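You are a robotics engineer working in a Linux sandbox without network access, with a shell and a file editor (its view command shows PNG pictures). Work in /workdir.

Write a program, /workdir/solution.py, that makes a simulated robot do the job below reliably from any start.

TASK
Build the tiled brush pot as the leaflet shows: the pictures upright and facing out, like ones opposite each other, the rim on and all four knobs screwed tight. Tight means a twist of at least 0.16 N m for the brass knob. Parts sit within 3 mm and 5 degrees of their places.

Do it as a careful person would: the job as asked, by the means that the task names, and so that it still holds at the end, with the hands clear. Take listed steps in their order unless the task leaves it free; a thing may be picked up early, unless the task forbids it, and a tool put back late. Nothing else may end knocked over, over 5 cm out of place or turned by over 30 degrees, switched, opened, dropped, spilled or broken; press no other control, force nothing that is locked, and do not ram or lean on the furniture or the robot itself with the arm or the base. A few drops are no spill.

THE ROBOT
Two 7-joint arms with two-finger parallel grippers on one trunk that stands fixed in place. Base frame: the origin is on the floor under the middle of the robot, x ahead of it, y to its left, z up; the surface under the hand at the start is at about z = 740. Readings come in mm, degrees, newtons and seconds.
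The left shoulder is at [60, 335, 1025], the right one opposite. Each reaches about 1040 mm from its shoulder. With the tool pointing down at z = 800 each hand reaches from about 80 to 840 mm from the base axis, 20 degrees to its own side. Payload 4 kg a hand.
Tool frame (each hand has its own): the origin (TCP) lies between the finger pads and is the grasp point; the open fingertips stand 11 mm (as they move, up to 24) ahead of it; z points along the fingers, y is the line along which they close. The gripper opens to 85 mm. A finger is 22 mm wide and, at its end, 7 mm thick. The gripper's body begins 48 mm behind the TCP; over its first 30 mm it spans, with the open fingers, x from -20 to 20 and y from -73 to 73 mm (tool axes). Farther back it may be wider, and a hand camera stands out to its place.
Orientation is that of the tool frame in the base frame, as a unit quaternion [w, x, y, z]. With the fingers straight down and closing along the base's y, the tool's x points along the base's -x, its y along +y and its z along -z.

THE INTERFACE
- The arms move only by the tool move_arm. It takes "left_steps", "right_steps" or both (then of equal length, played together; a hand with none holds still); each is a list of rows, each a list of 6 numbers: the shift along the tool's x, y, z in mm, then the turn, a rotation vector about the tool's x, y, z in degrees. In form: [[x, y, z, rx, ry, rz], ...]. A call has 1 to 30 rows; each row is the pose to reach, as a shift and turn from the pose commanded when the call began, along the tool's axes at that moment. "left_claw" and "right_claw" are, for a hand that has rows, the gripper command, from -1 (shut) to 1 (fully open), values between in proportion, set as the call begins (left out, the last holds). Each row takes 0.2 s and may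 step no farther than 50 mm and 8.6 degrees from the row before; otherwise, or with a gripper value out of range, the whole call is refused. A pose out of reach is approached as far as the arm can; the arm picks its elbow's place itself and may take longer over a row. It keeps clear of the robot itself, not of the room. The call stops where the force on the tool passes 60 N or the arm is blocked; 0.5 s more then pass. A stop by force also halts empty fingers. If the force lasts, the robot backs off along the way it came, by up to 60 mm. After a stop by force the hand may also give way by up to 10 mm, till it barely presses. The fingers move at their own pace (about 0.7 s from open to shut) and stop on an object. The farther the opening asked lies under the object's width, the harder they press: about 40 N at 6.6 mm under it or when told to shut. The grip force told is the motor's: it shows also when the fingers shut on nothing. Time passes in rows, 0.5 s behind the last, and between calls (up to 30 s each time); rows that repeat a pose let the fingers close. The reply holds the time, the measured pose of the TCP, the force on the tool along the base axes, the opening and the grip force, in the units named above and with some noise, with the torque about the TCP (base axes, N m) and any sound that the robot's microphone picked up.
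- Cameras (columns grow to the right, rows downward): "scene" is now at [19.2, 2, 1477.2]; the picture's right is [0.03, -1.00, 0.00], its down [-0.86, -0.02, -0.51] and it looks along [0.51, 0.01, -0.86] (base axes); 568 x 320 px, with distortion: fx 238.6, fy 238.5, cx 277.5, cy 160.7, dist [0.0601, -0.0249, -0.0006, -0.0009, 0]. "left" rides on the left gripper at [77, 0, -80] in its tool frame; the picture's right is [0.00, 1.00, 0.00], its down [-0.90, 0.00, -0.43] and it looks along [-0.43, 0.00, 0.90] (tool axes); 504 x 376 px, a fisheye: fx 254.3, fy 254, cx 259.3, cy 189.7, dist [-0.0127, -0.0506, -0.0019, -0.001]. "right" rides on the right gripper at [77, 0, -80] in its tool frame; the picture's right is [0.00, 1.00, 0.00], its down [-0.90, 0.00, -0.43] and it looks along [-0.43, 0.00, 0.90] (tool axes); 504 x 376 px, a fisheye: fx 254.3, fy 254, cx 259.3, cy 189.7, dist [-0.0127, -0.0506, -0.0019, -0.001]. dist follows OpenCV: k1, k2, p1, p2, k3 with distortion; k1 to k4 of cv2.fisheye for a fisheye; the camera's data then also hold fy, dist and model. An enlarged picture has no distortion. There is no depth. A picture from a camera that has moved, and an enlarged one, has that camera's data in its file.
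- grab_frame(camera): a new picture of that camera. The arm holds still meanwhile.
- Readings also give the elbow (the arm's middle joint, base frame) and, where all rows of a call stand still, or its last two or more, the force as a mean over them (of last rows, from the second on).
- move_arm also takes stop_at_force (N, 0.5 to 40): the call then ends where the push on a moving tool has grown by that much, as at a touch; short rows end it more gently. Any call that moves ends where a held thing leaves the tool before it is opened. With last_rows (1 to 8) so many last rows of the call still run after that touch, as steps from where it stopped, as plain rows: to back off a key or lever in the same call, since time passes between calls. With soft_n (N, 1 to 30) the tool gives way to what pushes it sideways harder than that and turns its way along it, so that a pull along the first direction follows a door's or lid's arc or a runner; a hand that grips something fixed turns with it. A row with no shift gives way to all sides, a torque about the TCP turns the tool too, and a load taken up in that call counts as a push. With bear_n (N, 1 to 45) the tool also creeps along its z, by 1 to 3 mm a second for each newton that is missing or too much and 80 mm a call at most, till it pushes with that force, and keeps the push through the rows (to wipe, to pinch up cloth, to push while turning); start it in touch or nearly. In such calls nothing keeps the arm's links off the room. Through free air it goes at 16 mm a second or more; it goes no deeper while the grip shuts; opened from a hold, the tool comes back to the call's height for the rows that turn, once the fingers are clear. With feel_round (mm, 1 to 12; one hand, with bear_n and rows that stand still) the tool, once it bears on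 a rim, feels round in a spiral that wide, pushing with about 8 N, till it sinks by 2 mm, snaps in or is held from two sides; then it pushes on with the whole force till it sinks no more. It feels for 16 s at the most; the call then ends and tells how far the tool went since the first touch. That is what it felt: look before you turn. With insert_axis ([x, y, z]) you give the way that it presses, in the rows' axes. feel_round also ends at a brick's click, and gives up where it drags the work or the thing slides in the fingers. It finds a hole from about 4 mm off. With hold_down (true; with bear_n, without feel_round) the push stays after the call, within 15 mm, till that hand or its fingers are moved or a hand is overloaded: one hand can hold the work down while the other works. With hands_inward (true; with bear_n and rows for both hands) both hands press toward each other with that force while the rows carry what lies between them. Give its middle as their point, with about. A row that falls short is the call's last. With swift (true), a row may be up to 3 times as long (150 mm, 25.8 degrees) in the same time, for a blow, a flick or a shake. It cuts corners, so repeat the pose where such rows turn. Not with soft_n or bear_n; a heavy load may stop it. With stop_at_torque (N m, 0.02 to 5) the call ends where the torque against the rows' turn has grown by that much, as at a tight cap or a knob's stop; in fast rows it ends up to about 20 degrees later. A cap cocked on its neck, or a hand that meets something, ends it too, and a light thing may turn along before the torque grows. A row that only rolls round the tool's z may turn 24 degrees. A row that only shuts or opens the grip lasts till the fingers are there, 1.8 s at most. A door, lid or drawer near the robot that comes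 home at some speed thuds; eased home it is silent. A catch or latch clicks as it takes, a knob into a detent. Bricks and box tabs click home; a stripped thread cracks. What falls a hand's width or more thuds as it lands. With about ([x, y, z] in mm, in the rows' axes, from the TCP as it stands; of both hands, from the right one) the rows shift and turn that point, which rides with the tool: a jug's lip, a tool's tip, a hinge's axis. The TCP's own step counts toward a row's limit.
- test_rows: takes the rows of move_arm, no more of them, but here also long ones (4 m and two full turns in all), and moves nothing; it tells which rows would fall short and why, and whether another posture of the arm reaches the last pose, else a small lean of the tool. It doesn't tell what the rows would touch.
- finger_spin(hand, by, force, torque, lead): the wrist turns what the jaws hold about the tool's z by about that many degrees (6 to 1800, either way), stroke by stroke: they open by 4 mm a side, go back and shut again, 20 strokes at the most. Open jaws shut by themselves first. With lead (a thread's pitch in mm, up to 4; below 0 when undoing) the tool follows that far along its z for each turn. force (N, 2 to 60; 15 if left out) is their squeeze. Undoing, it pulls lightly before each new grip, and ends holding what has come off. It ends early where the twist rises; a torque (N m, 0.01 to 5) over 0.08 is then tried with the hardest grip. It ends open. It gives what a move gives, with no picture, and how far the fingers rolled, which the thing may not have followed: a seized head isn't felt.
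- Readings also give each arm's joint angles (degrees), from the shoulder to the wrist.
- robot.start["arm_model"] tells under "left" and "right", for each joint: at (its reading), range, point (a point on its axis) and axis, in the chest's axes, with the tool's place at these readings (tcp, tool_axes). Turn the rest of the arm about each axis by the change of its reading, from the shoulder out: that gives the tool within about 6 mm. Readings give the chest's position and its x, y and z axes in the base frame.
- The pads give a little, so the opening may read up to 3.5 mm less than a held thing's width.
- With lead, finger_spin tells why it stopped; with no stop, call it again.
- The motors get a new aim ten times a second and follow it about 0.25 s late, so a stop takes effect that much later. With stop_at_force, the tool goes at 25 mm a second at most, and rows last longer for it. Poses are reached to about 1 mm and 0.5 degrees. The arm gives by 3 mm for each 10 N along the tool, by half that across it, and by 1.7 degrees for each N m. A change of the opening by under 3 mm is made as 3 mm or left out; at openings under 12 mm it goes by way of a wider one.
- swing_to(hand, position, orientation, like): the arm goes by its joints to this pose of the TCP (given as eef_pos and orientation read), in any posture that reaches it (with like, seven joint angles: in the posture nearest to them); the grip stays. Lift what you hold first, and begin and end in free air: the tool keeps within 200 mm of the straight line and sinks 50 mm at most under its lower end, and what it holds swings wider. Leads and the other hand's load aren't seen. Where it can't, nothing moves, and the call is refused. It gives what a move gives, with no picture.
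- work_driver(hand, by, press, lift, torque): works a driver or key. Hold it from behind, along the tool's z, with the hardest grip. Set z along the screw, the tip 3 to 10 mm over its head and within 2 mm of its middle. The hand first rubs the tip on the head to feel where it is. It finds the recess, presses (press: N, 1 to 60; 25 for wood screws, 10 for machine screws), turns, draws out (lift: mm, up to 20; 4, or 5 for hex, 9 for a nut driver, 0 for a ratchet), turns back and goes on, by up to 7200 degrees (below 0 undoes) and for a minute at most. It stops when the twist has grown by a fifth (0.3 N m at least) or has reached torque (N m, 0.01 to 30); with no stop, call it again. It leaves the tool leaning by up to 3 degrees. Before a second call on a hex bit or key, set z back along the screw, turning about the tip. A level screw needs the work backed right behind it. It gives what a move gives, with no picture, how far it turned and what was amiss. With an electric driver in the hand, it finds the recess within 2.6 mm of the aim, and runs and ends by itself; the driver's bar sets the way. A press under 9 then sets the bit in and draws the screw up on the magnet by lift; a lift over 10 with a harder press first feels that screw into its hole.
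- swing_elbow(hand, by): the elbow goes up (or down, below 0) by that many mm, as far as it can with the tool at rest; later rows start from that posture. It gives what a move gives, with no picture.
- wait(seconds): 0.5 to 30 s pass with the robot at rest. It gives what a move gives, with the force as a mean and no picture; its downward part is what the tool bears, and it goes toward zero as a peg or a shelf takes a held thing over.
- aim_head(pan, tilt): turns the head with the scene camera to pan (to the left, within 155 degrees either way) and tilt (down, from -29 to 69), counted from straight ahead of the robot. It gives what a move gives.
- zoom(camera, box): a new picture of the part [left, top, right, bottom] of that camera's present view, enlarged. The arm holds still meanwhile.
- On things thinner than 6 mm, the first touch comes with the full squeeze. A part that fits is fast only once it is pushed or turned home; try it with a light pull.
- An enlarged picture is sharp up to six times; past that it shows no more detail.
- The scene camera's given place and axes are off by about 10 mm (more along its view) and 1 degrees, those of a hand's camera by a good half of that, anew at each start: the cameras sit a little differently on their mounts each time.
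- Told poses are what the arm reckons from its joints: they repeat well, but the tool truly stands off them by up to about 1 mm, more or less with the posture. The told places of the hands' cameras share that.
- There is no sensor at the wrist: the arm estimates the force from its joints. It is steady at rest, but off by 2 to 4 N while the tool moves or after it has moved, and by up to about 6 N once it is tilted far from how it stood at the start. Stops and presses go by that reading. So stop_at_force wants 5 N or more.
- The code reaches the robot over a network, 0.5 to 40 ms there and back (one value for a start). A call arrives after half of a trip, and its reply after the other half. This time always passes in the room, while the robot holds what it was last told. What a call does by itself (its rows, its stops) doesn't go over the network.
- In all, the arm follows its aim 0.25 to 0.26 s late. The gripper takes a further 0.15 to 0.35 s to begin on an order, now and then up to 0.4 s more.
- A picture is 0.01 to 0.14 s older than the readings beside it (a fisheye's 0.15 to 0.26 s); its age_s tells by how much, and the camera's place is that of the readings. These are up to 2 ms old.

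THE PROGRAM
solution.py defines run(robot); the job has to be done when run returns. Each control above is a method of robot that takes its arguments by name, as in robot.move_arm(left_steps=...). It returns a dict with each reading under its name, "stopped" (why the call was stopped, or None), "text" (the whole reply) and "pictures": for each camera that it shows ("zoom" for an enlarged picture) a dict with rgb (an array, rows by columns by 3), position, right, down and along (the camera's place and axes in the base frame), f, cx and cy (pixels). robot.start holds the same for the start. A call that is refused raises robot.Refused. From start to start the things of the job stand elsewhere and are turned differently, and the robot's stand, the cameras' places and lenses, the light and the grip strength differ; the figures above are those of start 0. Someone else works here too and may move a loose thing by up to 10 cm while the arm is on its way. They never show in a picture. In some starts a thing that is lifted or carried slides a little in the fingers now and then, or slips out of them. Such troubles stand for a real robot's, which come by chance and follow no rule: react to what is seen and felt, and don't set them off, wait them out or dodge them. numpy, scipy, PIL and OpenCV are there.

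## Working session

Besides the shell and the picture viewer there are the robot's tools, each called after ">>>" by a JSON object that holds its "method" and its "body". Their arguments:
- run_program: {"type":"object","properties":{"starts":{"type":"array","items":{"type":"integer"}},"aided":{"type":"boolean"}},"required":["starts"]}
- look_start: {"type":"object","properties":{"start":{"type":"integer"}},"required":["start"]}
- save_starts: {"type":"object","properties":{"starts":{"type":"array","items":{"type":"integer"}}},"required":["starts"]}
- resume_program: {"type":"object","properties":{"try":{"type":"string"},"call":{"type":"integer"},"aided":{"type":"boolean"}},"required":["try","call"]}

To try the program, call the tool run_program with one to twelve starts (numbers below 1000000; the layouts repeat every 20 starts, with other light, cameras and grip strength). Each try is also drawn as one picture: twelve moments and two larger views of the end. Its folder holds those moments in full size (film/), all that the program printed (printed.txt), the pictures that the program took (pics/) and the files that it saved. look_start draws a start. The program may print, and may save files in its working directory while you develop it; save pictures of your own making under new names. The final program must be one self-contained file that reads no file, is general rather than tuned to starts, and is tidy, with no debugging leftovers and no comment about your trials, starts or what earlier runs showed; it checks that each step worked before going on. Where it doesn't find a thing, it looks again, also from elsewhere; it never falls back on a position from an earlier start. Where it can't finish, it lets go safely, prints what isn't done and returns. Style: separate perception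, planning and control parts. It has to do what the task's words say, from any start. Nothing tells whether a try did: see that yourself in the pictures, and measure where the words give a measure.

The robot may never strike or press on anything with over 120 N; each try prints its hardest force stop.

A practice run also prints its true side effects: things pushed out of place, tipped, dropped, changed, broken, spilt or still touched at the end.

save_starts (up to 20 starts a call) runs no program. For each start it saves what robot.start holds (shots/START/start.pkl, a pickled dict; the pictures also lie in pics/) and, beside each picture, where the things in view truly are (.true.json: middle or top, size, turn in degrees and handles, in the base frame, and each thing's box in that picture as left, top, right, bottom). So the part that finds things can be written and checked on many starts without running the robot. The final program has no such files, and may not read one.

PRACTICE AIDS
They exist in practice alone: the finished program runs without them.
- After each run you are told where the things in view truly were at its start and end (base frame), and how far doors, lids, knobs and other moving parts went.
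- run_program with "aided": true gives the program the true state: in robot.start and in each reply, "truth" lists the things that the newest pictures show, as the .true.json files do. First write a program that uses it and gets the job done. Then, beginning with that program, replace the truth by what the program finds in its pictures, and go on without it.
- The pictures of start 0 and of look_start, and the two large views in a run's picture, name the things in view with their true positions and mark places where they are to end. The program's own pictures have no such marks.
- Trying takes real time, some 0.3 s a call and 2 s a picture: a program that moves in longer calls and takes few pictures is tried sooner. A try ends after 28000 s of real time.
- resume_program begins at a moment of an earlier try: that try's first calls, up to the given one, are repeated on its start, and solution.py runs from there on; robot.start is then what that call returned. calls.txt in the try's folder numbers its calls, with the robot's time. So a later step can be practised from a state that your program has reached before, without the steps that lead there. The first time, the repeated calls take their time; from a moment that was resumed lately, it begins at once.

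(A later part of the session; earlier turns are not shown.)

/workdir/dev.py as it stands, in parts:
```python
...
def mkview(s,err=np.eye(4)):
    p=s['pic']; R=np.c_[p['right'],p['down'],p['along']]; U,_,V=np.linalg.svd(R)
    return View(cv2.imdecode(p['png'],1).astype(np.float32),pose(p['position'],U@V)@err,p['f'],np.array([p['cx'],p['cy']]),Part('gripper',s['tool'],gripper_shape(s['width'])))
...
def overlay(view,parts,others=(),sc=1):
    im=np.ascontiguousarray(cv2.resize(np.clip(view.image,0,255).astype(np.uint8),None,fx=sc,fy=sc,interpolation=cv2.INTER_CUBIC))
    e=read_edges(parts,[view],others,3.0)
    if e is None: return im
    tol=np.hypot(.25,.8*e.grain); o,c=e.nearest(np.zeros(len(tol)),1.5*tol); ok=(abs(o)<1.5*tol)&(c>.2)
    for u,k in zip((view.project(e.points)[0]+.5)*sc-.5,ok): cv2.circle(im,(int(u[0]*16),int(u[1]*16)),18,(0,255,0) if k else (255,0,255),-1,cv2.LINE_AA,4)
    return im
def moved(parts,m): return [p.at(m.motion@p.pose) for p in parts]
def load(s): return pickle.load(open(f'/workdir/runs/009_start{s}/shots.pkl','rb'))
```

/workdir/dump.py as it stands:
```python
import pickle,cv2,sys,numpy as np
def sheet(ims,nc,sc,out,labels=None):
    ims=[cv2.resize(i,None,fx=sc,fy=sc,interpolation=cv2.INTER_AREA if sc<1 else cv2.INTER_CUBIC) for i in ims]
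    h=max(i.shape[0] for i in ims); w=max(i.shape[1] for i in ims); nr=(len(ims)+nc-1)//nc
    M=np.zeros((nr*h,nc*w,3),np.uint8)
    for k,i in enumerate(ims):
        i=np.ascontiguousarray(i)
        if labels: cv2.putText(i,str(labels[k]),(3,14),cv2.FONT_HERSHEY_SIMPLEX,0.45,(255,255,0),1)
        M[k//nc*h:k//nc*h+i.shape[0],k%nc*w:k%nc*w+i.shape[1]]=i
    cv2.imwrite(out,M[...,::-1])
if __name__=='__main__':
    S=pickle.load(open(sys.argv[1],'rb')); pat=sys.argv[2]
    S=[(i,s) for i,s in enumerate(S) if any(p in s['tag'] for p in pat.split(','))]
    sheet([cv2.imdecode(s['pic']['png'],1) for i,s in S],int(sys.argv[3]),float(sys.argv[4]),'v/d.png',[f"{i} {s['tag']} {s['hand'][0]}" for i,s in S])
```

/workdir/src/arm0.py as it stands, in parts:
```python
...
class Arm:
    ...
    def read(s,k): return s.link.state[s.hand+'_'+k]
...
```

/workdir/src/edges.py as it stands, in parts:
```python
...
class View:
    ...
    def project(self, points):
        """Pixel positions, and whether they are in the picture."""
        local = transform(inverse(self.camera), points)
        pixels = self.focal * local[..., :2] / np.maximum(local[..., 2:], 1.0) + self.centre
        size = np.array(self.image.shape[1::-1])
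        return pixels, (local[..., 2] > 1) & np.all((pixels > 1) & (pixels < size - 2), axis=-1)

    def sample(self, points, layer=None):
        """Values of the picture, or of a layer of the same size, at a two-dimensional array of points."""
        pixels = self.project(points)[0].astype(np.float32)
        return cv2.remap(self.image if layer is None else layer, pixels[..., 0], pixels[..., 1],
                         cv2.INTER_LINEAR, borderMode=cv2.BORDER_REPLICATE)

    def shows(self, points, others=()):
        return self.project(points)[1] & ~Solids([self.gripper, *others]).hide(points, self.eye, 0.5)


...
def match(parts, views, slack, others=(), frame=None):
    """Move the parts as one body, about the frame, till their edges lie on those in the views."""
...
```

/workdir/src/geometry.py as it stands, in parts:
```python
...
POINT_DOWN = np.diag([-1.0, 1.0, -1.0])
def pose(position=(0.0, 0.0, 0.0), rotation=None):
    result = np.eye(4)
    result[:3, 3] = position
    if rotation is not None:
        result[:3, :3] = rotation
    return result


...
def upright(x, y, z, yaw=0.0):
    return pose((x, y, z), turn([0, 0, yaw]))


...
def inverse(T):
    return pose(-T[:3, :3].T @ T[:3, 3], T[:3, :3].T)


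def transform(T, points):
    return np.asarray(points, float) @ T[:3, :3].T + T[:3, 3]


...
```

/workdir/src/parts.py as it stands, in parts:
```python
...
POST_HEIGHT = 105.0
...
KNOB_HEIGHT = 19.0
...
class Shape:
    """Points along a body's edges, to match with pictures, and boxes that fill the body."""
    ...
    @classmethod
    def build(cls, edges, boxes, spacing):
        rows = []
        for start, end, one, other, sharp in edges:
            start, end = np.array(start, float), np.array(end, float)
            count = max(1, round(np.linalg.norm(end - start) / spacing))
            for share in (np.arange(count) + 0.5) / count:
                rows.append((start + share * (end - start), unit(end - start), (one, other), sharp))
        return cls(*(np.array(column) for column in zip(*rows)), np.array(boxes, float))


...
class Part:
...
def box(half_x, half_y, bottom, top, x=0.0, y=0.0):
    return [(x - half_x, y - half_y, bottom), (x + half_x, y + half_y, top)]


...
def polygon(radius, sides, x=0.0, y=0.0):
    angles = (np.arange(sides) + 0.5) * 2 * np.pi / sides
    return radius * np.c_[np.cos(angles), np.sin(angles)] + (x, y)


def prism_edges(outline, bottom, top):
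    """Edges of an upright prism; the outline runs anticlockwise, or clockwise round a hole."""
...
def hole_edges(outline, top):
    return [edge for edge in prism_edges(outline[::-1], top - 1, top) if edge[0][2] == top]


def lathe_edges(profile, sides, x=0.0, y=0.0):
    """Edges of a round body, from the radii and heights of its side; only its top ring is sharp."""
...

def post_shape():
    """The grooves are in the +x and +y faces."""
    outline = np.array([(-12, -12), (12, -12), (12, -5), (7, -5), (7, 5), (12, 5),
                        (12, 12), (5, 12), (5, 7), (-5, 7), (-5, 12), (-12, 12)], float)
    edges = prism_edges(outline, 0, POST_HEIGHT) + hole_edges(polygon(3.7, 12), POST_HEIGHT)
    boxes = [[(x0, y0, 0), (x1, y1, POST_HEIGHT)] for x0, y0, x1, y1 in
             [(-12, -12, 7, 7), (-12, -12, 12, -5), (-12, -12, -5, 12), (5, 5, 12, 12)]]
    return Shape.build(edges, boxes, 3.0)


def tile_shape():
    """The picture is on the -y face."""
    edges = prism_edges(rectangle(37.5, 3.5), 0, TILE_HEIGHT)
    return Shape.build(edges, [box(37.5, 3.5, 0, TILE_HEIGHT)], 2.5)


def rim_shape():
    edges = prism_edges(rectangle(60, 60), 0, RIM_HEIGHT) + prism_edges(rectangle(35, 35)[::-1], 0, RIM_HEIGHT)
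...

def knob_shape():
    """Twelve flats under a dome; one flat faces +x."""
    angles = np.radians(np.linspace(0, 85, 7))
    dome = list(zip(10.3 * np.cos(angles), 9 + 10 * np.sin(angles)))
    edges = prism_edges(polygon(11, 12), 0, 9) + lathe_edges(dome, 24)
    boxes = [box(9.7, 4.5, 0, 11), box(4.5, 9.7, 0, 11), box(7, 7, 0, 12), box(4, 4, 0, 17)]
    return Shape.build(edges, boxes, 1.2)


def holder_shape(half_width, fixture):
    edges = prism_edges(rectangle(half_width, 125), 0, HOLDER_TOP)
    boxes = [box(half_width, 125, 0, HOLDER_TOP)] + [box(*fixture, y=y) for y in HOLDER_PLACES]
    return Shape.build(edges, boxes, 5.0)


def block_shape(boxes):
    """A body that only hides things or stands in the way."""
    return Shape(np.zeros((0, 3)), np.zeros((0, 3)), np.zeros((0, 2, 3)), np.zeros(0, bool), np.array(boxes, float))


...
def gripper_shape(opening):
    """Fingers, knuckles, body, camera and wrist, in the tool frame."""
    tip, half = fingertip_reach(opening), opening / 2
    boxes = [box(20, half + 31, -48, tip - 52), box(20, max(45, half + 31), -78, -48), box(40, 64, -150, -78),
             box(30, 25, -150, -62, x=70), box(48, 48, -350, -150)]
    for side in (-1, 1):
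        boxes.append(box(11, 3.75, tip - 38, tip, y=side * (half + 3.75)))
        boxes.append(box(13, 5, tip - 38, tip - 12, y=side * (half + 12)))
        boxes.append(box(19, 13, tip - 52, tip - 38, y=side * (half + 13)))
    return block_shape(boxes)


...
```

View /workdir/v/d.png

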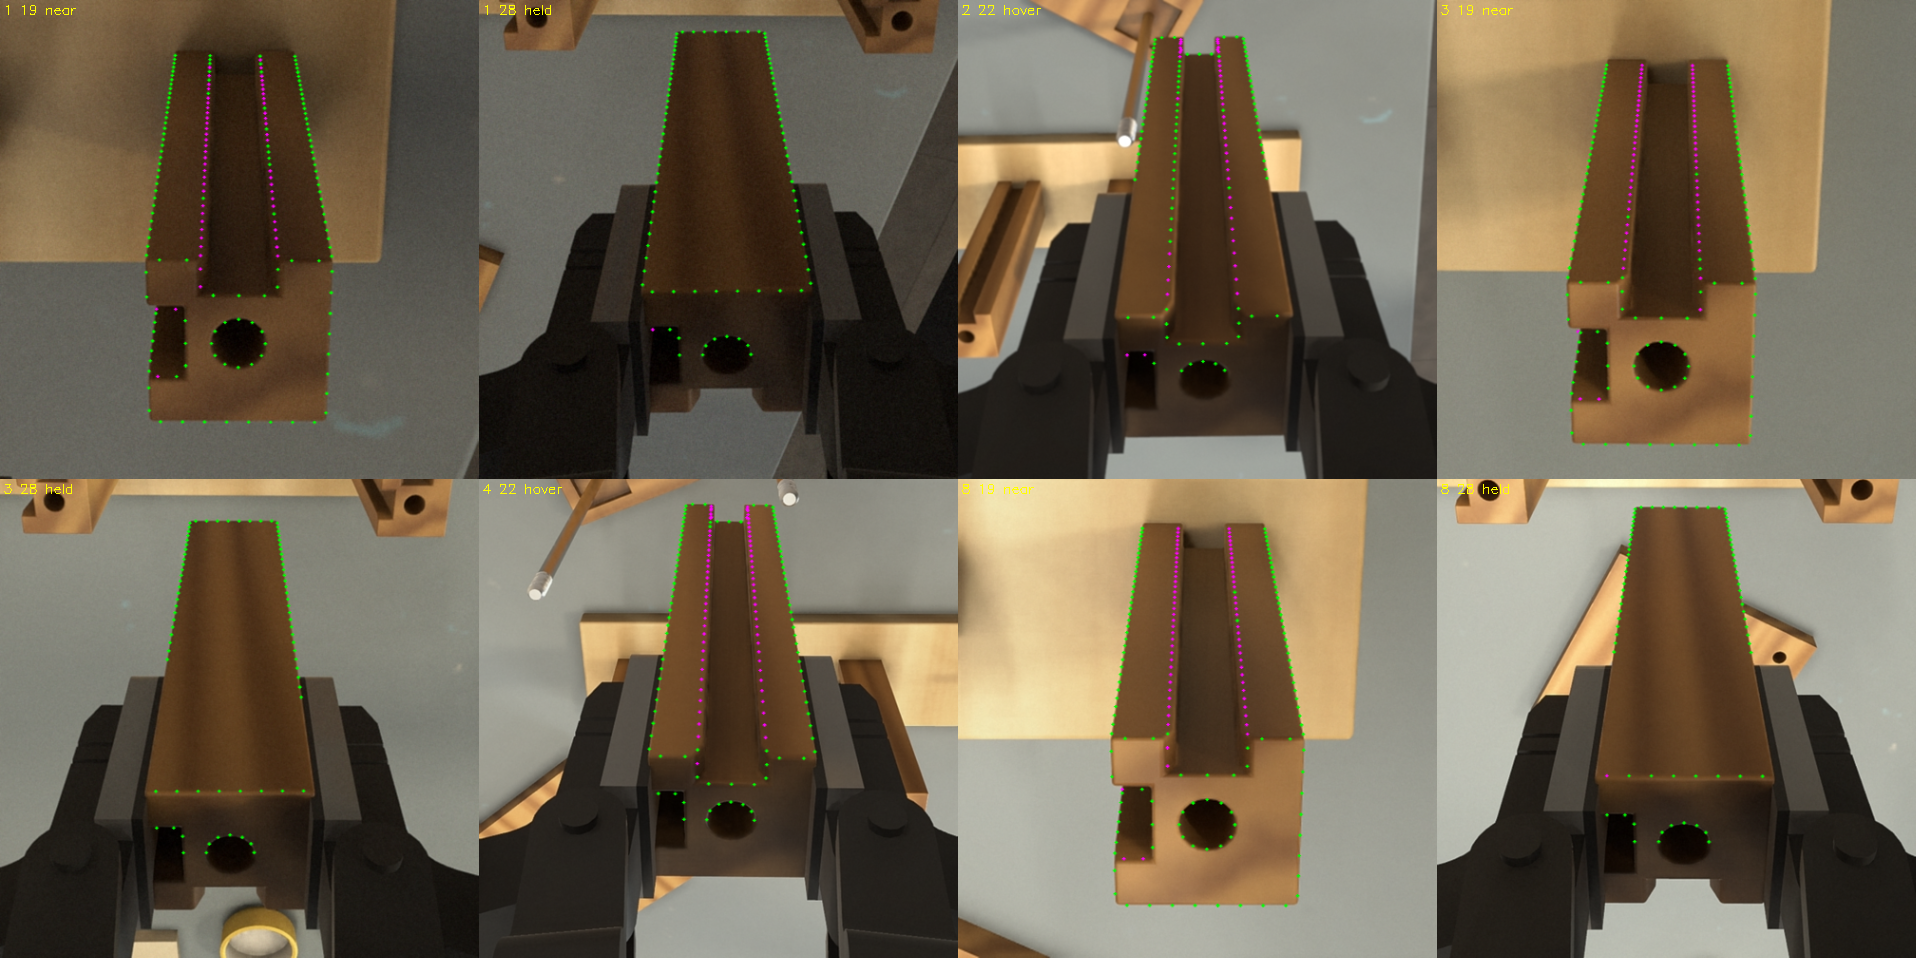

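```bash
cd /workdir; python - <<'E'
s=open('src/parts.py').read()
a=s.index('def post_shape'); b=s.index('def tile_shape')
s=s[:a]+'''def post_shape():
    """The grooves are in the +x and +y faces and widen at the top."""
    side, floor = 11.9, 7.0

    def outline(lip):
        return np.array([(-side, -side), (side, -side), (side, -lip), (floor, -lip), (floor, lip), (side, lip),
                         (side, side), (lip, side), (lip, floor), (-lip, floor), (-lip, side), (-side, side)])

    edges = [edge for edge in prism_edges(outline(4.4), 0, POST_HEIGHT) if edge[0][2] == 0]
    edges += [edge for edge in prism_edges(outline(5.4), 0, POST_HEIGHT) if edge[0][2] > 0]
    edges += hole_edges(polygon(3.7, 12), POST_HEIGHT)
    boxes = [[(x0, y0, 0), (x1, y1, POST_HEIGHT)] for x0, y0, x1, y1 in
             [(-side, -side, floor, floor), (-side, -side, side, -5), (-side, -side, -5, side), (5, 5, side, side)]]
    return Shape.build(edges, boxes, 3.0)


'''+s[b:]
open('src/parts.py','w').write(s)
E
python t3.py post near,held | awk 'NR%3==0'; python t3.py tile near,held,hover; cp v/d.png v/d1.png;  python t3.py rim near,held,hover; cp v/d.png v/d2.png; python t3.py knob far,near,gripped,held,hover; python -c "
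import cv2,numpy as np
a=[cv2.imread(f'v/{n}.png') for n in('d1','d2','d')]
cv2.imwrite('v/d.png',np.vstack([a[0][:479],a[1][:479],a[2][:479]]))"
```

```text
1 26 near d(tool axes) [ 0.55  0.11 -0.13] [-0.11 -0.04 -0.23] sup 0.99 135 in hand [ -0.16  -0.51 170.27]
2 21 held d(tool axes) [-1.07  0.32 -0.5 ] [0.31 0.19 0.26] sup 0.95 163 in hand [ 0.09 -0.23 94.99]
3 19 near d(tool axes) [-0.36 -1.    0.09] [ 0.1  -0.43  0.38] sup 0.93 199 in hand [ -0.45  -0.91 170.89]
3 28 held d(tool axes) [ 0.67 -0.45 -0.34] [ 0.36 -0.55  0.02] sup 1.0 98 in hand [-0.75 -1.18 95.85]
4 26 near d(tool axes) [ 0.63 -0.47  0.25] [ 0.12 -0.41 -0.01] sup 0.99 135 in hand [ -0.08  -0.36 171.35]
8 21 held d(tool axes) [ 0.19  0.4  -0.1 ] [0.54 0.61 0.15] sup 0.95 162 in hand [-0.06 -0.42 96.19]
12 19 near d(tool axes) [-0.95  0.23 -0.54] [ 0.1  -0.25 -0.58] sup 0.96 199 in hand [ -0.63  -0.04 170.66]
12 26 held d(tool axes) [-0.34 -0.74 -0.77] [ 0.31  0.11 -0.22] sup 1.0 100 in hand [ 1.89 -0.14 95.93]
1 41 near d(tool axes) [0.79 0.54 0.49] [ 0.07 -0.17  0.06] sup 0.98 146 in hand [  0.34   0.23 168.89]
1 43 held d(tool axes) [-1.86  0.92 -1.67] [ 0.13 -2.51 -0.04] sup 0.96 106 in hand [-3.88  0.96 93.37]
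1 44 hover d(tool axes) [ 1.08  0.33 -0.39] [-0.02 -0.11 -0.09] sup 0.96 108 in hand [ 0.77  0.21 94.21]
1 48 near d(tool axes) [1.17 0.06 0.44] [ 0.08 -0.18 -0.02] sup 0.99 144 in hand [  0.89   0.29 169.24]
1 50 held d(tool axes) [ 0.51  0.09 -0.23] [ 0.24 -0.4  -0.01] sup 0.92 106 in hand [ 0.16  0.02 93.77]
1 51 hover d(tool axes) [ 1.    0.61 -0.01] [ 0.17 -0.37 -0.31] sup 1.0 114 in hand [ 0.27  0.58 94.29]
2 41 near d(tool axes) [-1.63  0.14  0.66] [-0.21 -0.33 -0.38] sup 0.85 156 in hand [ -3.33   2.04 169.65]
2 43 held d(tool axes) [-4.05  0.91  1.13] [-0.43 -2.17  0.41] sup 0.96 129 in hand [-5.95  0.94 95.59]
2 44 hover d(tool axes) [-2.81  0.72  0.34] [-0.7  -1.3   0.23] sup 0.97 129 in hand [-4.42  1.2  94.92]
2 48 near d(tool axes) [ 0.4  -0.26 -0.55] [-0.09  0.63 -0.88] sup 0.83 162 in hand [  1.9    0.03 168.34]
2 50 held d(tool axes) [-3.37  0.1   4.12] [-0.04 -1.    0.33] sup 0.89 129 in hand [-4.11  0.66 98.12]
2 51 hover d(tool axes) [-2.03  0.71  1.62] [-0.54 -0.62  0.43] sup 0.97 132 in hand [-2.66  0.66 96.01]
3 41 near d(tool axes) [ 1.12 -0.49  0.6 ] [ 0.05 -0.35 -0.51] sup 0.96 140 in hand [  0.93  -1.46 170.  ]
3 43 held d(tool axes) [ 1.17 -0.03  0.17] [ 0.09  0.98 -0.3 ] sup 1.0 107 in hand [ 2.33  0.23 94.36]
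3 44 hover d(tool axes) [-0.08 -0.56 -0.91] [ 0.26 -1.26 -0.17] sup 0.97 108 in hand [-0.21 -0.11 93.38]
3 48 near d(tool axes) [ 0.97 -0.37  0.63] [ 0.03 -0.35 -0.53] sup 0.98 138 in hand [  0.49   0.56 170.13]
3 50 held d(tool axes) [ 0.82 -0.34 -0.87] [ 0.07  0.5  -0.41] sup 0.96 106 in hand [ 1.17  0.23 93.33]
3 51 hover d(tool axes) [0.84 0.35 0.64] [ 0.15 -0.17 -0.14] sup 0.93 106 in hand [ 0.39 -0.23 94.44]
4 41 near d(tool axes) [-1.15  0.98 -0.38] [-0.19  0.23 -0.03] sup 0.74 187 in hand [ -1.3    2.23 167.52]
4 43 held d(tool axes) [ 2.99  0.85 -1.75] [-0.14  0.02  0.65] sup 0.92 142 in hand [ 2.93  0.85 91.95]
4 44 hover d(tool axes) [ 0.02  0.54 -4.95] [ 0.01 -0.78  0.67] sup 0.83 132 in hand [-1.03  0.57 88.95]
4 48 near d(tool axes) [-0.98  0.69 -0.89] [-0.16  0.4   0.04] sup 0.84 187 in hand [ -1.51   2.01 168.31]
4 50 held d(tool axes) [-0.22  0.67 -5.92] [ 0.14 -0.12  0.34] sup 0.9 135 in hand [ 0.86  0.73 87.99]
4 51 hover d(tool axes) [-0.02  0.74 -5.57] [ 0.05 -0.45  0.53] sup 0.9 135 in hand [ 0.73  0.53 88.12]
8 41 near d(tool axes) [-2.31 -0.71  0.81] [-0.09 -0.4   0.02] sup 0.97 183 in hand [ -4.34   0.08 169.8 ]
8 43 held d(tool axes) [ 0.29 -0.61 -6.66] [ 0.65 -0.22  0.23] sup 0.97 127 in hand [-0.12 -0.57 87.73]
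8 44 hover d(tool axes) [-0.15 -0.08 -5.71] [-0.02 -0.42  0.42] sup 0.91 127 in hand [-0.46 -0.66 88.79]
8 48 near d(tool axes) [-0.72 -0.42 -0.37] [-0.04  0.25  0.21] sup 0.91 187 in hand [ -1.29   1.03 168.33]
8 50 held d(tool axes) [ 0.39 -0.03 -7.39] [ 0.54 -0.87  0.64] sup 0.99 132 in hand [-0.06 -0.34 87.8 ]
8 51 hover d(tool axes) [-0.06  0.27 -6.37] [ 0.12 -0.84  0.37] sup 0.89 132 in hand [-0.06 -0.37 88.62]
12 37 near d(tool axes) [ 0.89  0.03 -0.53] [-0.02  0.17 -0.13] sup 0.98 180 in hand [ -0.71  -0.09 168.46]
12 39 held d(tool axes) [ 3.78  0.19 -8.39] [ 0.58 -0.44 -0.31] sup 0.97 135 in hand [ 2.15 -0.42 85.3 ]
12 40 hover d(tool axes) [-1.22 -0.81  0.61] [ 0.02 -0.24 -0.36] sup 0.96 135 in hand [-1.77 -0.72 93.91]
12 44 near d(tool axes) [-1.13 -0.89  0.53] [ 0.09 -0.35 -0.49] sup 0.96 182 in hand [ -1.82  -1.45 169.43]
12 46 held d(tool axes) [ 3.37 -0.08 -9.23] [ 0.62 -1.05 -0.27] sup 0.99 132 in hand [ 2.63 -0.61 85.17]
12 47 hover d(tool axes) [ 3.15  0.42 -8.5 ] [ 0.21 -0.91  0.23] sup 0.98 132 in hand [ 2.22 -0.52 85.59]
1 33 near d(tool axes) [0.18 0.18 0.03] [-0.   -0.   -0.23] sup 0.99 309 in hand [  0.05 -47.96 160.06]
1 35 held d(tool axes) [ 0.8  -0.87  0.12] [-0.03 -0.03 -0.12] sup 0.97 207 in hand [  1.25 -47.86  25.99]
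1 36 hover d(tool axes) [ 0.14 -0.68  0.34] [ 0.05  0.07 -0.17] sup 0.95 207 in hand [  1.18 -47.9   25.72]
2 33 near d(tool axes) [-0.31  0.03 -0.85] [ 0.02 -0.02 -0.24] sup 0.97 309 in hand [ -0.76 -47.12 159.89]
2 35 held d(tool axes) [-0.9   0.17 -0.39] [ 0.07  0.05 -0.19] sup 0.99 203 in hand [ -0.21 -47.63  24.9 ]
2 36 hover d(tool axes) [-0.35 -0.2  -0.69] [ 0.14 -0.35  0.2 ] sup 0.96 203 in hand [ -0.36 -47.61  24.59]
3 33 near d(tool axes) [-0.83 -0.77 -0.26] [ 0.   -0.03 -0.14] sup 1.0 308 in hand [  0.61 -47.44 160.62]
3 35 held d(tool axes) [ 0.47 -0.65  0.09] [ 0.26 -0.24 -0.27] sup 0.99 207 in hand [ -0.19 -48.31  24.58]
3 36 hover d(tool axes) [-0.   -0.87 -0.65] [ 0.33  0.16 -0.22] sup 0.99 205 in hand [ -0.23 -48.05  24.5 ]
4 33 near d(tool axes) [ 0.3   0.32 -0.37] [ 0.02 -0.02  0.46] sup 1.0 309 in hand [  0.02 -46.78 159.04]
4 35 held d(tool axes) [ 0.45 -0.24 -0.33] [ 0.12 -0.26  0.16] sup 0.93 201 in hand [  0.53 -47.74  25.68]
4 36 hover d(tool axes) [ 0.51 -0.01 -0.37] [ 0.08  0.   -0.05] sup 0.97 206 in hand [  1.1  -47.34  25.74]
8 33 near d(tool axes) [ 0.05  0.42 -0.63] [ 0.02 -0.01  0.16] sup 1.0 309 in hand [  0.02 -47.54 159.77]
8 35 held d(tool axes) [-0.33 -0.39 -0.13] [ 0.14 -0.14  0.04] sup 1.0 203 in hand [  0.18 -47.31  25.51]
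8 36 hover d(tool axes) [ 0.   -0.26  0.02] [ 0.08 -0.08 -0.03] sup 0.96 203 in hand [  0.27 -47.37  25.77]
12 29 near d(tool axes) [-0.56 -0.69 -0.61] [ 0.02 -0.03 -0.09] sup 0.94 309 in hand [ -1.85 -48.35 159.7 ]
12 31 held d(tool axes) [-1.2  -0.62 -0.26] [ 0.15 -0.41  0.08] sup 1.0 265 in hand [-62.15 -55.07 189.8 ]
12 32 hover d(tool axes) [0. 0. 0.] [0. 0. 0.] sup 0.0 0 in hand [-460.5   -84.02  191.36]
1 54 far d(tool axes) [-1.76  0.33 -0.11] [ 0.   -0.    1.22] sup 0.9 124 in hand [ -1.24   0.4  249.59]
1 55 near d(tool axes) [-2.38 -0.62 -0.07] [-0.    0.    0.42] sup 0.98 128 in hand [ -3.7   -0.54 160.03]
1 56 gripped d(tool axes) [-1.97 -0.22 -3.16] [0.05 1.3  1.84] sup 0.76 96 in hand [-1.69 -0.48 22.58]
1 57 held d(tool axes) [-1.76 -0.29 -3.04] [0.07 0.86 4.85] sup 0.8 98 in hand [-1.82 -0.79 22.42]
1 58 hover d(tool axes) [-2.07 -0.32 -2.84] [0.05 0.78 7.13] sup 0.83 101 in hand [-2.23 -0.59 22.83]
8 54 far d(tool axes) [ 0.11  0.77 -0.25] [0.01 0.01 7.84] sup 0.91 128 in hand [  0.45   1.13 249.25]
8 55 near d(tool axes) [-0.41  0.65  0.2 ] [-0.03 -0.03  5.59] sup 0.96 130 in hand [ -1.55  -1.1  159.99]
8 56 gripped d(tool axes) [-0.1   0.59 -2.36] [-0.1   0.61 -0.62] sup 0.71 102 in hand [-0.15  0.56 22.71]
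8 57 held d(tool axes) [-2.04 -0.23  2.37] [ 0.17  2.92 -7.11] sup 0.82 97 in hand [-2.48  0.19 27.22]
8 58 hover d(tool axes) [ 0.35  0.35 -3.36] [-0.06  1.09  1.38] sup 0.77 102 in hand [ 0.    0.54 22.19]
12 50 far d(tool axes) [-1.96  0.56  0.23] [ 0.   -0.   -1.94] sup 0.88 126 in hand [ -2.45   1.98 250.33]
12 51 near d(tool axes) [-1.59  0.73 -0.73] [  0.08   0.06 -11.86] sup 0.98 132 in hand [ -2.88  -0.68 159.56]
12 52 gripped d(tool axes) [-4.36  0.38  2.1 ] [0.07 2.82 1.24] sup 0.87 95 in hand [-3.51  0.66 26.66]
12 53 held d(tool axes) [0. 0. 0.] [0. 0. 0.] sup 0.0 0 in hand [140.29 148.13 432.94]
12 54 hover d(tool axes) [0. 0. 0.] [0. 0. 0.] sup 0.0 0 in hand [ 76.82  85.96 189.57]
```

View /workdir/v/d.png

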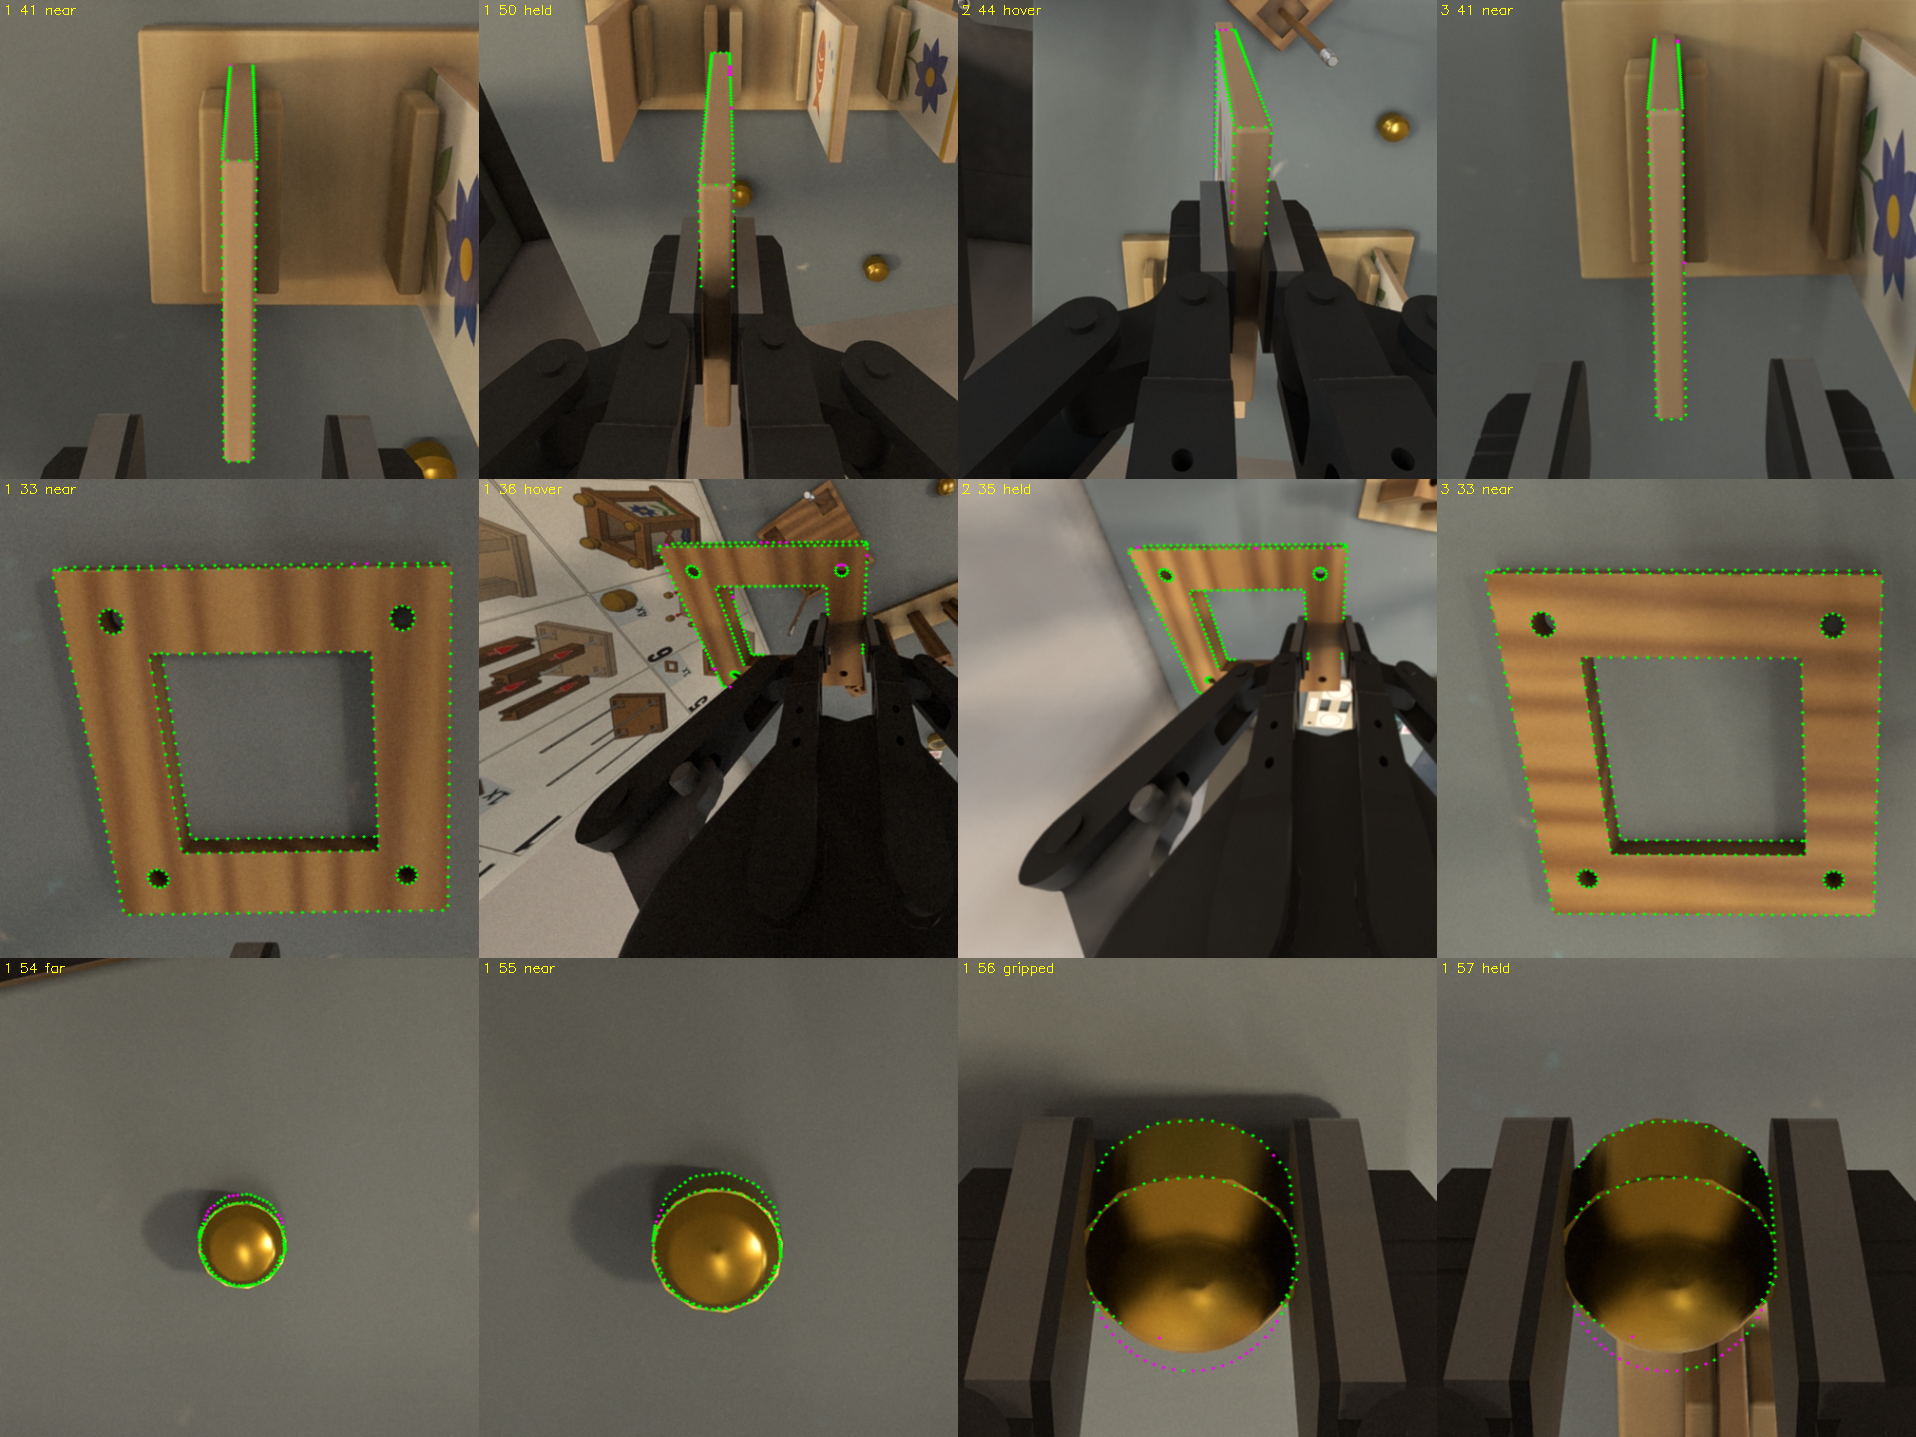

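```bash
cd /workdir; python - <<'E'
s=open('src/parts.py').read()
s=s.replace("def build(cls, edges, boxes, spacing):","def build(cls, edges, boxes, spacing, fewest=1):").replace("count = max(1, round(","count = max(fewest, round(")
s=s.replace("TILE_HEIGHT)], 2.5)","TILE_HEIGHT)], 5.0, fewest=12)")
s=s.replace("""    return Shape.build(edges, boxes, 3.0)""","""    return Shape.build(edges, boxes, 4.0, fewest=3)""")
a=s.index('    boxes = [box(20, half + 31'); b=s.index('    return block_shape(boxes)')
s=s[:a]+'''    boxes = [box(18, max(45, half + 31), -78, -48), box(40, 64, -150, -78),
             box(30, 25, -150, -62, x=70), box(48, 48, -350, -150)]
    for side in (-1, 1):
        boxes.append(box(11, 3.75, tip - 38, tip, y=side * (half + 3.75)))
        boxes.append(box(13, 5, tip - 38, tip - 12, y=side * (half + 12)))
        boxes.append(box(19, 15, -48, tip - 38, y=side * (half + 16)))
'''+s[b:]
open('src/parts.py','w').write(s)
E
python t3.py tile held,hover | cut -c1-140
cat > t4.py <<'E'
from dev import *
from scipy.optimize import minimize
ERR=pickle.load(open('v/err.pkl','rb'))
def ks(R,h,r,H,r0):
    angles = np.radians(np.linspace(0, 85, 7))
    dome = list(zip(r * np.cos(angles), h +r0+ (H-h-r0) * np.sin(angles)))
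    edges = prism_edges(polygon(R, 12), 0, h) + lathe_edges(dome, 24)
    boxes = [box(9.7, 4.5, 0, h), box(4.5, 9.7, 0, h), box(7, 7, 0, h+3), box(4, 4, 0, 15)]
    return Shape.build(edges, boxes, 1.2)
D=[]
for st in(1,8,12):
    for s in load(st):
        if s['tag'] in('brass knob gripped',) or (s['tag'] in('brass knob held','brass knob hover') and st!=12):
            v=mkview(s,ERR[st,'right']); D.append((v,s['tool']@pose([-1,0,25],POINT_DOWN)))
for k in [(11,9,10.3,19,0),(11,9,10.3,18,0),(11,9,10.3,17,0),(11,9,9.8,17.5,0),(11,10,10.3,18,0),(11,10,10.3,19,0),(11,10,9.8,18,0),(11,10,9.8,19,0),(11,10,9.3,19,0),(11.3,9,10.3,18,0),(11.3,10,10.3,18,0),(11.3,10,10,19,0),(11.3,9.5,10,18,0)]:
    sh=ks(*k); o=[]
    for v,P in D:
        m=max((match([Part('knob',P@upright(0,0,0,y),sh)],[v],(2.5,.6,4,.5,.5,6),frame=v.gripper.pose) for y in(0,15)),key=lambda m:m.support); o.append([m.support,*transform(inverse(v.gripper.pose),(m.motion@P)[:3,3])])
    o=np.array(o); print(k,o.mean(0),o.std(0))
E
python t4.py
```

```text
1 43 held d(tool axes) [ 0.75  0.83 -0.57] [ 0.29  0.14 -0.08] sup 0.92 93 in hand [ 1.01  0.73 94.54]
1 44 hover d(tool axes) [ 1.1   0.29 -0.42] [-0.01 -0.13 -0.02] sup 0.98 94 in hand [ 0.77  0.17 94.18]
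1 50 held d(tool axes) [ 0.62  0.09 -0.44] [ 0.22 -0.44  0.02] sup 0.96 93 in hand [ 0.23  0.03 93.56]
1 51 hover d(tool axes) [ 1.23  0.4  -0.63] [ 0.19 -0.49  0.02] sup 0.98 96 in hand [ 0.38  0.36 93.67]
2 43 held d(tool axes) [-1.27  0.45  0.15] [-0.07 -0.09  0.  ] sup 0.86 92 in hand [-1.38  0.17 94.65]
2 44 hover d(tool axes) [-1.37  0.59  1.54] [-0.64  0.37  0.  ] sup 0.94 93 in hand [-1.53  1.03 96.13]
2 50 held d(tool axes) [-2.2   0.22  5.4 ] [ 0.09  0.53 -0.07] sup 0.97 93 in hand [-1.62  0.67 99.4 ]
2 51 hover d(tool axes) [-0.75  0.56  0.77] [-0.55  0.12  0.13] sup 1.0 93 in hand [-0.73  0.53 95.16]
3 43 held d(tool axes) [ 0.96 -0.04  0.77] [ 0.08  1.08 -0.27] sup 1.0 93 in hand [ 2.2   0.22 94.97]
3 44 hover d(tool axes) [ 1.38 -0.39 -0.13] [ 0.07  0.33 -0.23] sup 0.9 93 in hand [ 2.62  0.21 94.17]
3 50 held d(tool axes) [ 0.53 -0.37 -0.  ] [ 0.08  0.63 -0.37] sup 0.98 92 in hand [ 1.    0.19 94.19]
3 51 hover d(tool axes) [0.98 0.42 0.33] [ 0.12 -0.17 -0.23] sup 0.96 92 in hand [ 0.53 -0.13 94.13]
4 43 held d(tool axes) [-2.14  0.62  0.12] [-0.34  0.48  0.84] sup 0.97 103 in hand [-1.8   0.79 93.83]
4 44 hover d(tool axes) [-1.63  0.25 -0.12] [-0.21 -0.03  0.52] sup 0.87 100 in hand [-2.03  0.47 93.79]
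4 50 held d(tool axes) [-2.24  0.38  0.12] [-0.12  0.84  0.14] sup 0.86 104 in hand [-0.34  0.67 94.02]
4 51 hover d(tool axes) [-1.99  0.53  0.37] [-0.16  0.47  0.16] sup 0.86 100 in hand [-0.45  0.5  94.07]
8 43 held d(tool axes) [-1.96 -0.98  0.22] [0.27 0.87 0.07] sup 0.88 103 in hand [-1.43 -0.61 94.61]
8 44 hover d(tool axes) [-1.95 -0.33 -0.16] [-0.2   0.45  0.2 ] sup 0.9 107 in hand [-1.5  -0.76 94.34]
8 50 held d(tool axes) [-2.11 -0.5   0.36] [0.08 0.34 0.48] sup 0.88 102 in hand [-1.52 -0.42 95.56]
8 51 hover d(tool axes) [-2.22 -0.1   0.31] [-0.17  0.17  0.09] sup 0.89 101 in hand [-1.36 -0.48 95.31]
12 39 held d(tool axes) [ 0.72 -0.44 -0.16] [-0.1   1.16 -0.36] sup 0.85 108 in hand [ 0.47 -0.47 93.53]
12 40 hover d(tool axes) [ 0.07 -0.84  0.36] [-0.06  0.69  0.06] sup 0.95 108 in hand [ 0.32 -0.67 93.65]
12 46 held d(tool axes) [ 0.2  -0.71 -0.47] [-0.02  0.63 -0.36] sup 0.9 107 in hand [ 0.91 -0.68 93.92]
12 47 hover d(tool axes) [ 0.12 -0.21 -0.03] [-0.39  0.75  0.1 ] sup 0.94 107 in hand [ 0.62 -0.63 94.06]
(11, 9, 10.3, 19, 0) [ 0.75 -0.99  0.09 22.5 ] [0.05 1.83 0.55 2.2 ]
(11, 9, 10.3, 18, 0) [ 0.82 -2.77 -0.01 25.32] [0.05 1.14 0.48 1.03]
(11, 9, 10.3, 17, 0) [ 0.88 -1.99  0.04 24.12] [0.03 1.23 0.54 0.55]
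(11, 9, 9.8, 17.5, 0) [ 0.84 -1.65  0.09 23.57] [0.03 1.18 0.6  0.45]
(11, 10, 10.3, 18, 0) [ 0.84 -3.2  -0.04 26.15] [0.04 1.18 0.43 0.81]
(11, 10, 10.3, 19, 0) [ 0.77 -3.14 -0.05 25.99] [0.03 1.27 0.5  1.91]
(11, 10, 9.8, 18, 0) [ 0.85 -2.62  0.03 25.21] [0.02 1.26 0.56 0.52]
(11, 10, 9.8, 19, 0) [ 0.78 -2.79 -0.07 25.46] [0.05 1.01 0.47 0.91]
(11, 10, 9.3, 19, 0) [ 0.85 -2.31  0.03 24.71] [0.01 1.17 0.57 0.49]
(11.3, 9, 10.3, 18, 0) [ 0.8  -2.98 -0.03 25.1 ] [0.06 1.5  0.54 1.7 ]
(11.3, 10, 10.3, 18, 0) [ 0.86 -4.53 -0.09 27.56] [0.04 1.43 0.48 0.68]
(11.3, 10, 10, 19, 0) [ 0.82 -4.34 -0.11 27.29] [0.02 1.   0.45 1.38]
(11.3, 9.5, 10, 18, 0) [ 0.84 -3.76 -0.02 26.31] [0.03 1.28 0.48 0.56]
```

```bash
cd /workdir; python - <<'E'
s=open('t4.py').read()
s=s.replace("def ks(R,h,r,H,r0):","def ks(R,h,r,H,e):").replace("dome = list(zip(r * np.cos(angles), h +r0+ (H-h-r0) * np.sin(angles)))","dome = list(zip(r * np.cos(angles)**(2/e), h + (H-h) * np.sin(angles)**(2/e)))")
a=s.index('for k in [')
s=s[:a]+"ims=[]\nfor k in [(11,9,10.3,19,1.6),(11,10,10.3,19,1.6),(11,10,10.3,19,1.45),(11,9.5,10.3,18.5,1.7),(11,9.5,10.3,18.5,1.55),(11,10,10.3,17.5,2),(11,10,10.3,17,2),(11,10,10.3,18,1.75)]:"+s[s.index('\n',a):]
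s+='''    if k==(11,10,10.3,19,1.6):
        for v,P in D[:8:2]:
            p,m=max(((p,match([p],[v],(2.5,.6,4,.5,.5,6),frame=v.gripper.pose)) for p in [Part('knob',P@upright(0,0,0,y),sh) for y in(0,15)]),key=lambda m:m[1].support)
            o=overlay(v,moved([p],m),sc=1.5); u=v.project(transform(P,[0,0,7]))[0]*1.5; ims.append(cv2.getRectSubPix(o,(480,480),(float(u[0]),float(u[1]))))
sheet(ims,4,1,'v/d.png')
'''
open('t4.py','w').write(s)
E
python t4.py
```

```text
(11, 9, 10.3, 19, 1.6) [ 0.86 -1.63  0.08 23.56] [0.04 1.06 0.58 0.68]
(11, 10, 10.3, 19, 1.6) [ 0.89 -2.52  0.06 25.05] [0.01 1.27 0.57 0.55]
(11, 10, 10.3, 19, 1.45) [ 0.92 -1.74  0.09 23.82] [0.01 1.16 0.59 0.5 ]
(11, 9.5, 10.3, 18.5, 1.7) [ 0.89 -2.35  0.05 24.7 ] [0.03 1.28 0.55 0.55]
(11, 9.5, 10.3, 18.5, 1.55) [ 0.92 -1.66  0.1  23.59] [0.01 1.19 0.6  0.48]
(11, 10, 10.3, 17.5, 2) [ 0.89 -2.93  0.   25.71] [0.03 1.36 0.49 0.66]
(11, 10, 10.3, 17, 2) [ 0.89 -2.6   0.04 25.18] [0.02 1.26 0.53 0.58]
(11, 10, 10.3, 18, 1.75) [ 0.9  -2.47  0.04 24.98] [0.01 1.26 0.53 0.58]
```

View /workdir/v/d.png

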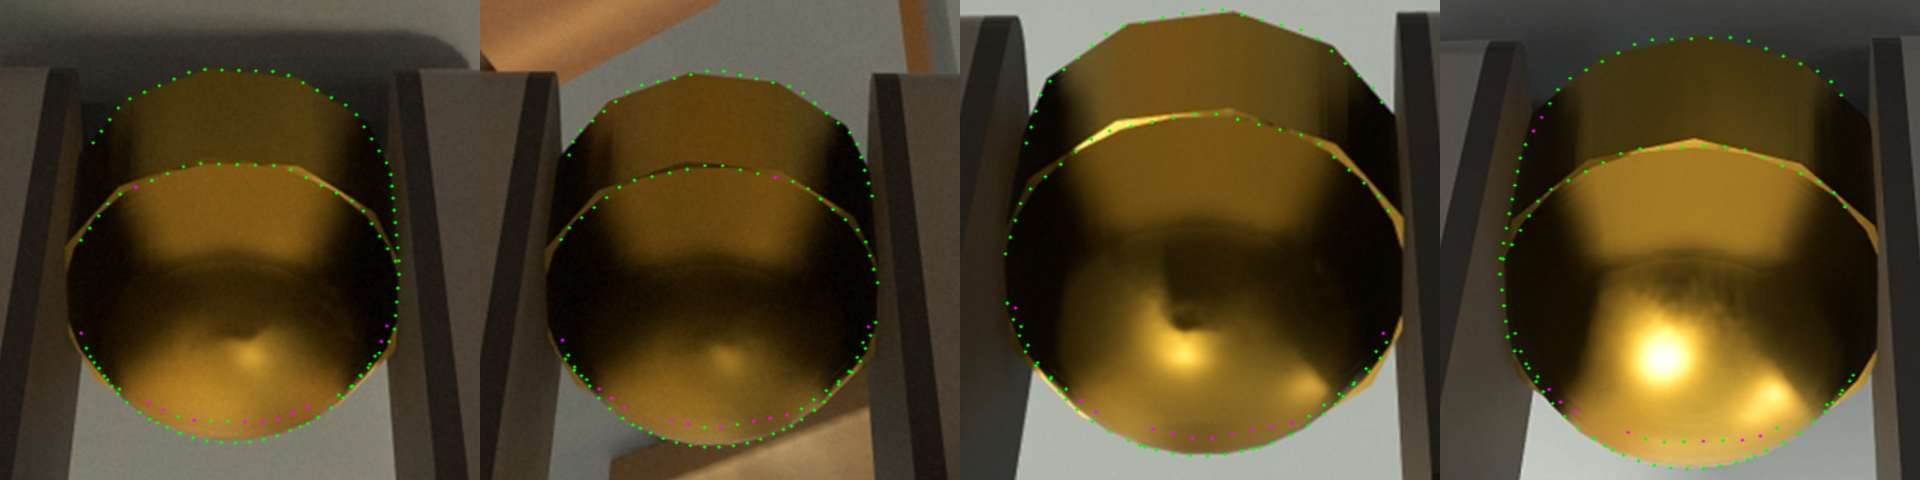

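```bash
cd /workdir; python - <<'E'
s=open('src/parts.py').read()
a=s.index('def knob_shape'); b=s.index('def holder_shape')
s=s[:a]+'''def knob_shape():
    """A nearly round collar under a dome."""
    dome = [(10.3, 10), (9.9, 11.6), (8.7, 13.7), (6.9, 15.7), (4.5, 17.5), (2.0, 18.6), (0.3, KNOB_HEIGHT)]
    edges = prism_edges(polygon(10.85, 24), 0, 10) + lathe_edges(dome, 24)
    boxes = [box(9.7, 4.5, 0, 11), box(4.5, 9.7, 0, 11), box(7.2, 7.2, 0, 12), box(5.5, 5.5, 0, 15), box(3, 3, 0, 18)]
    return Shape.build(edges, boxes, 1.5)


'''+s[b:]
open('src/parts.py','w').write(s)
E
python t3.py knob near,gripped,hover | cut -c1-150
cat > t5.py <<'E'
from dev import *
X,Y=np.meshgrid(np.arange(940,200,-2.),np.arange(700,-700,-2.),indexing='ij')
ims=[]
for st in(1,3,8,12):
    S=[s for s in load(st) if s['tag']=='survey']; W=[];B=[];C=[]
    P=np.dstack([X,Y,0*X+745])
    for s in S:
        v=mkview(s); ok=v.shows(P[::2,::2].reshape(-1,3)).reshape(P[::2,::2].shape[:2]).repeat(2,0).repeat(2,1)
        c=v.sample(P); L=np.log(c+4); w=L[...,0]-L[...,2]; b=L.mean(2); mid=ok&(X>320)&(X<700)&(abs(Y)<480)
        w0=np.percentile(w[mid],35); b0=np.median(b[mid&(abs(w-w0)<.08)])
        W.append(np.where(ok,w-w0,np.nan)); B.append(np.where(ok,b-b0,np.nan)); C.append(np.where(ok[...,None],c*110/np.exp(b0),np.nan))
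    import warnings; warnings.simplefilter('ignore')
    g=lambda a:np.repeat(np.clip(np.nan_to_num(a),0,255)[...,None],3,2).astype(np.uint8)
    ims+=[np.clip(np.nan_to_num(np.nanmedian(C,0)),0,255).astype(np.uint8),g(60+300*np.nanmin(W,0)),g(128+150*np.nanmedian(B,0))]
sheet(ims,3,0.9,'v/d.png')
E
python t5.py
```

```text
1 55 near d(tool axes) [-2.49 -0.79 -0.05] [-0.04  0.01  6.54] sup 0.97 100 in hand [ -3.8   -0.71 160.05]
1 56 gripped d(tool axes) [-4.02 -0.19  0.  ] [ 0.05 -0.67  5.41] sup 0.87 89 in hand [-3.93 -0.46 25.77]
1 58 hover d(tool axes) [-4.1  -0.23  0.2 ] [-0.09 -0.18  6.43] sup 0.89 94 in hand [-4.35 -0.49 25.89]
8 55 near d(tool axes) [-0.41  0.88  0.18] [ 0.05  0.06 -9.08] sup 0.98 100 in hand [ -1.54  -0.87 159.97]
8 56 gripped d(tool axes) [-1.24  0.4  -0.09] [-0.09 -1.17 -4.05] sup 0.88 89 in hand [-1.46  0.37 24.94]
8 58 hover d(tool axes) [-1.25  0.18 -0.59] [ 0.11 -0.12  4.49] sup 0.88 93 in hand [-1.71  0.35 25.  ]
12 51 near d(tool axes) [-1.9   0.56 -0.11] [ 0.03  0.04 -5.61] sup 0.98 100 in hand [ -3.19  -0.85 160.18]
12 52 gripped d(tool axes) [-2.94  0.52 -0.15] [-0.06 -1.41 -0.7 ] sup 0.88 82 in hand [-2.5   0.81 24.46]
12 54 hover d(tool axes) [0. 0. 0.] [0. 0. 0.] sup 0.0 0 in hand [ 76.82  85.96 189.57]
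```

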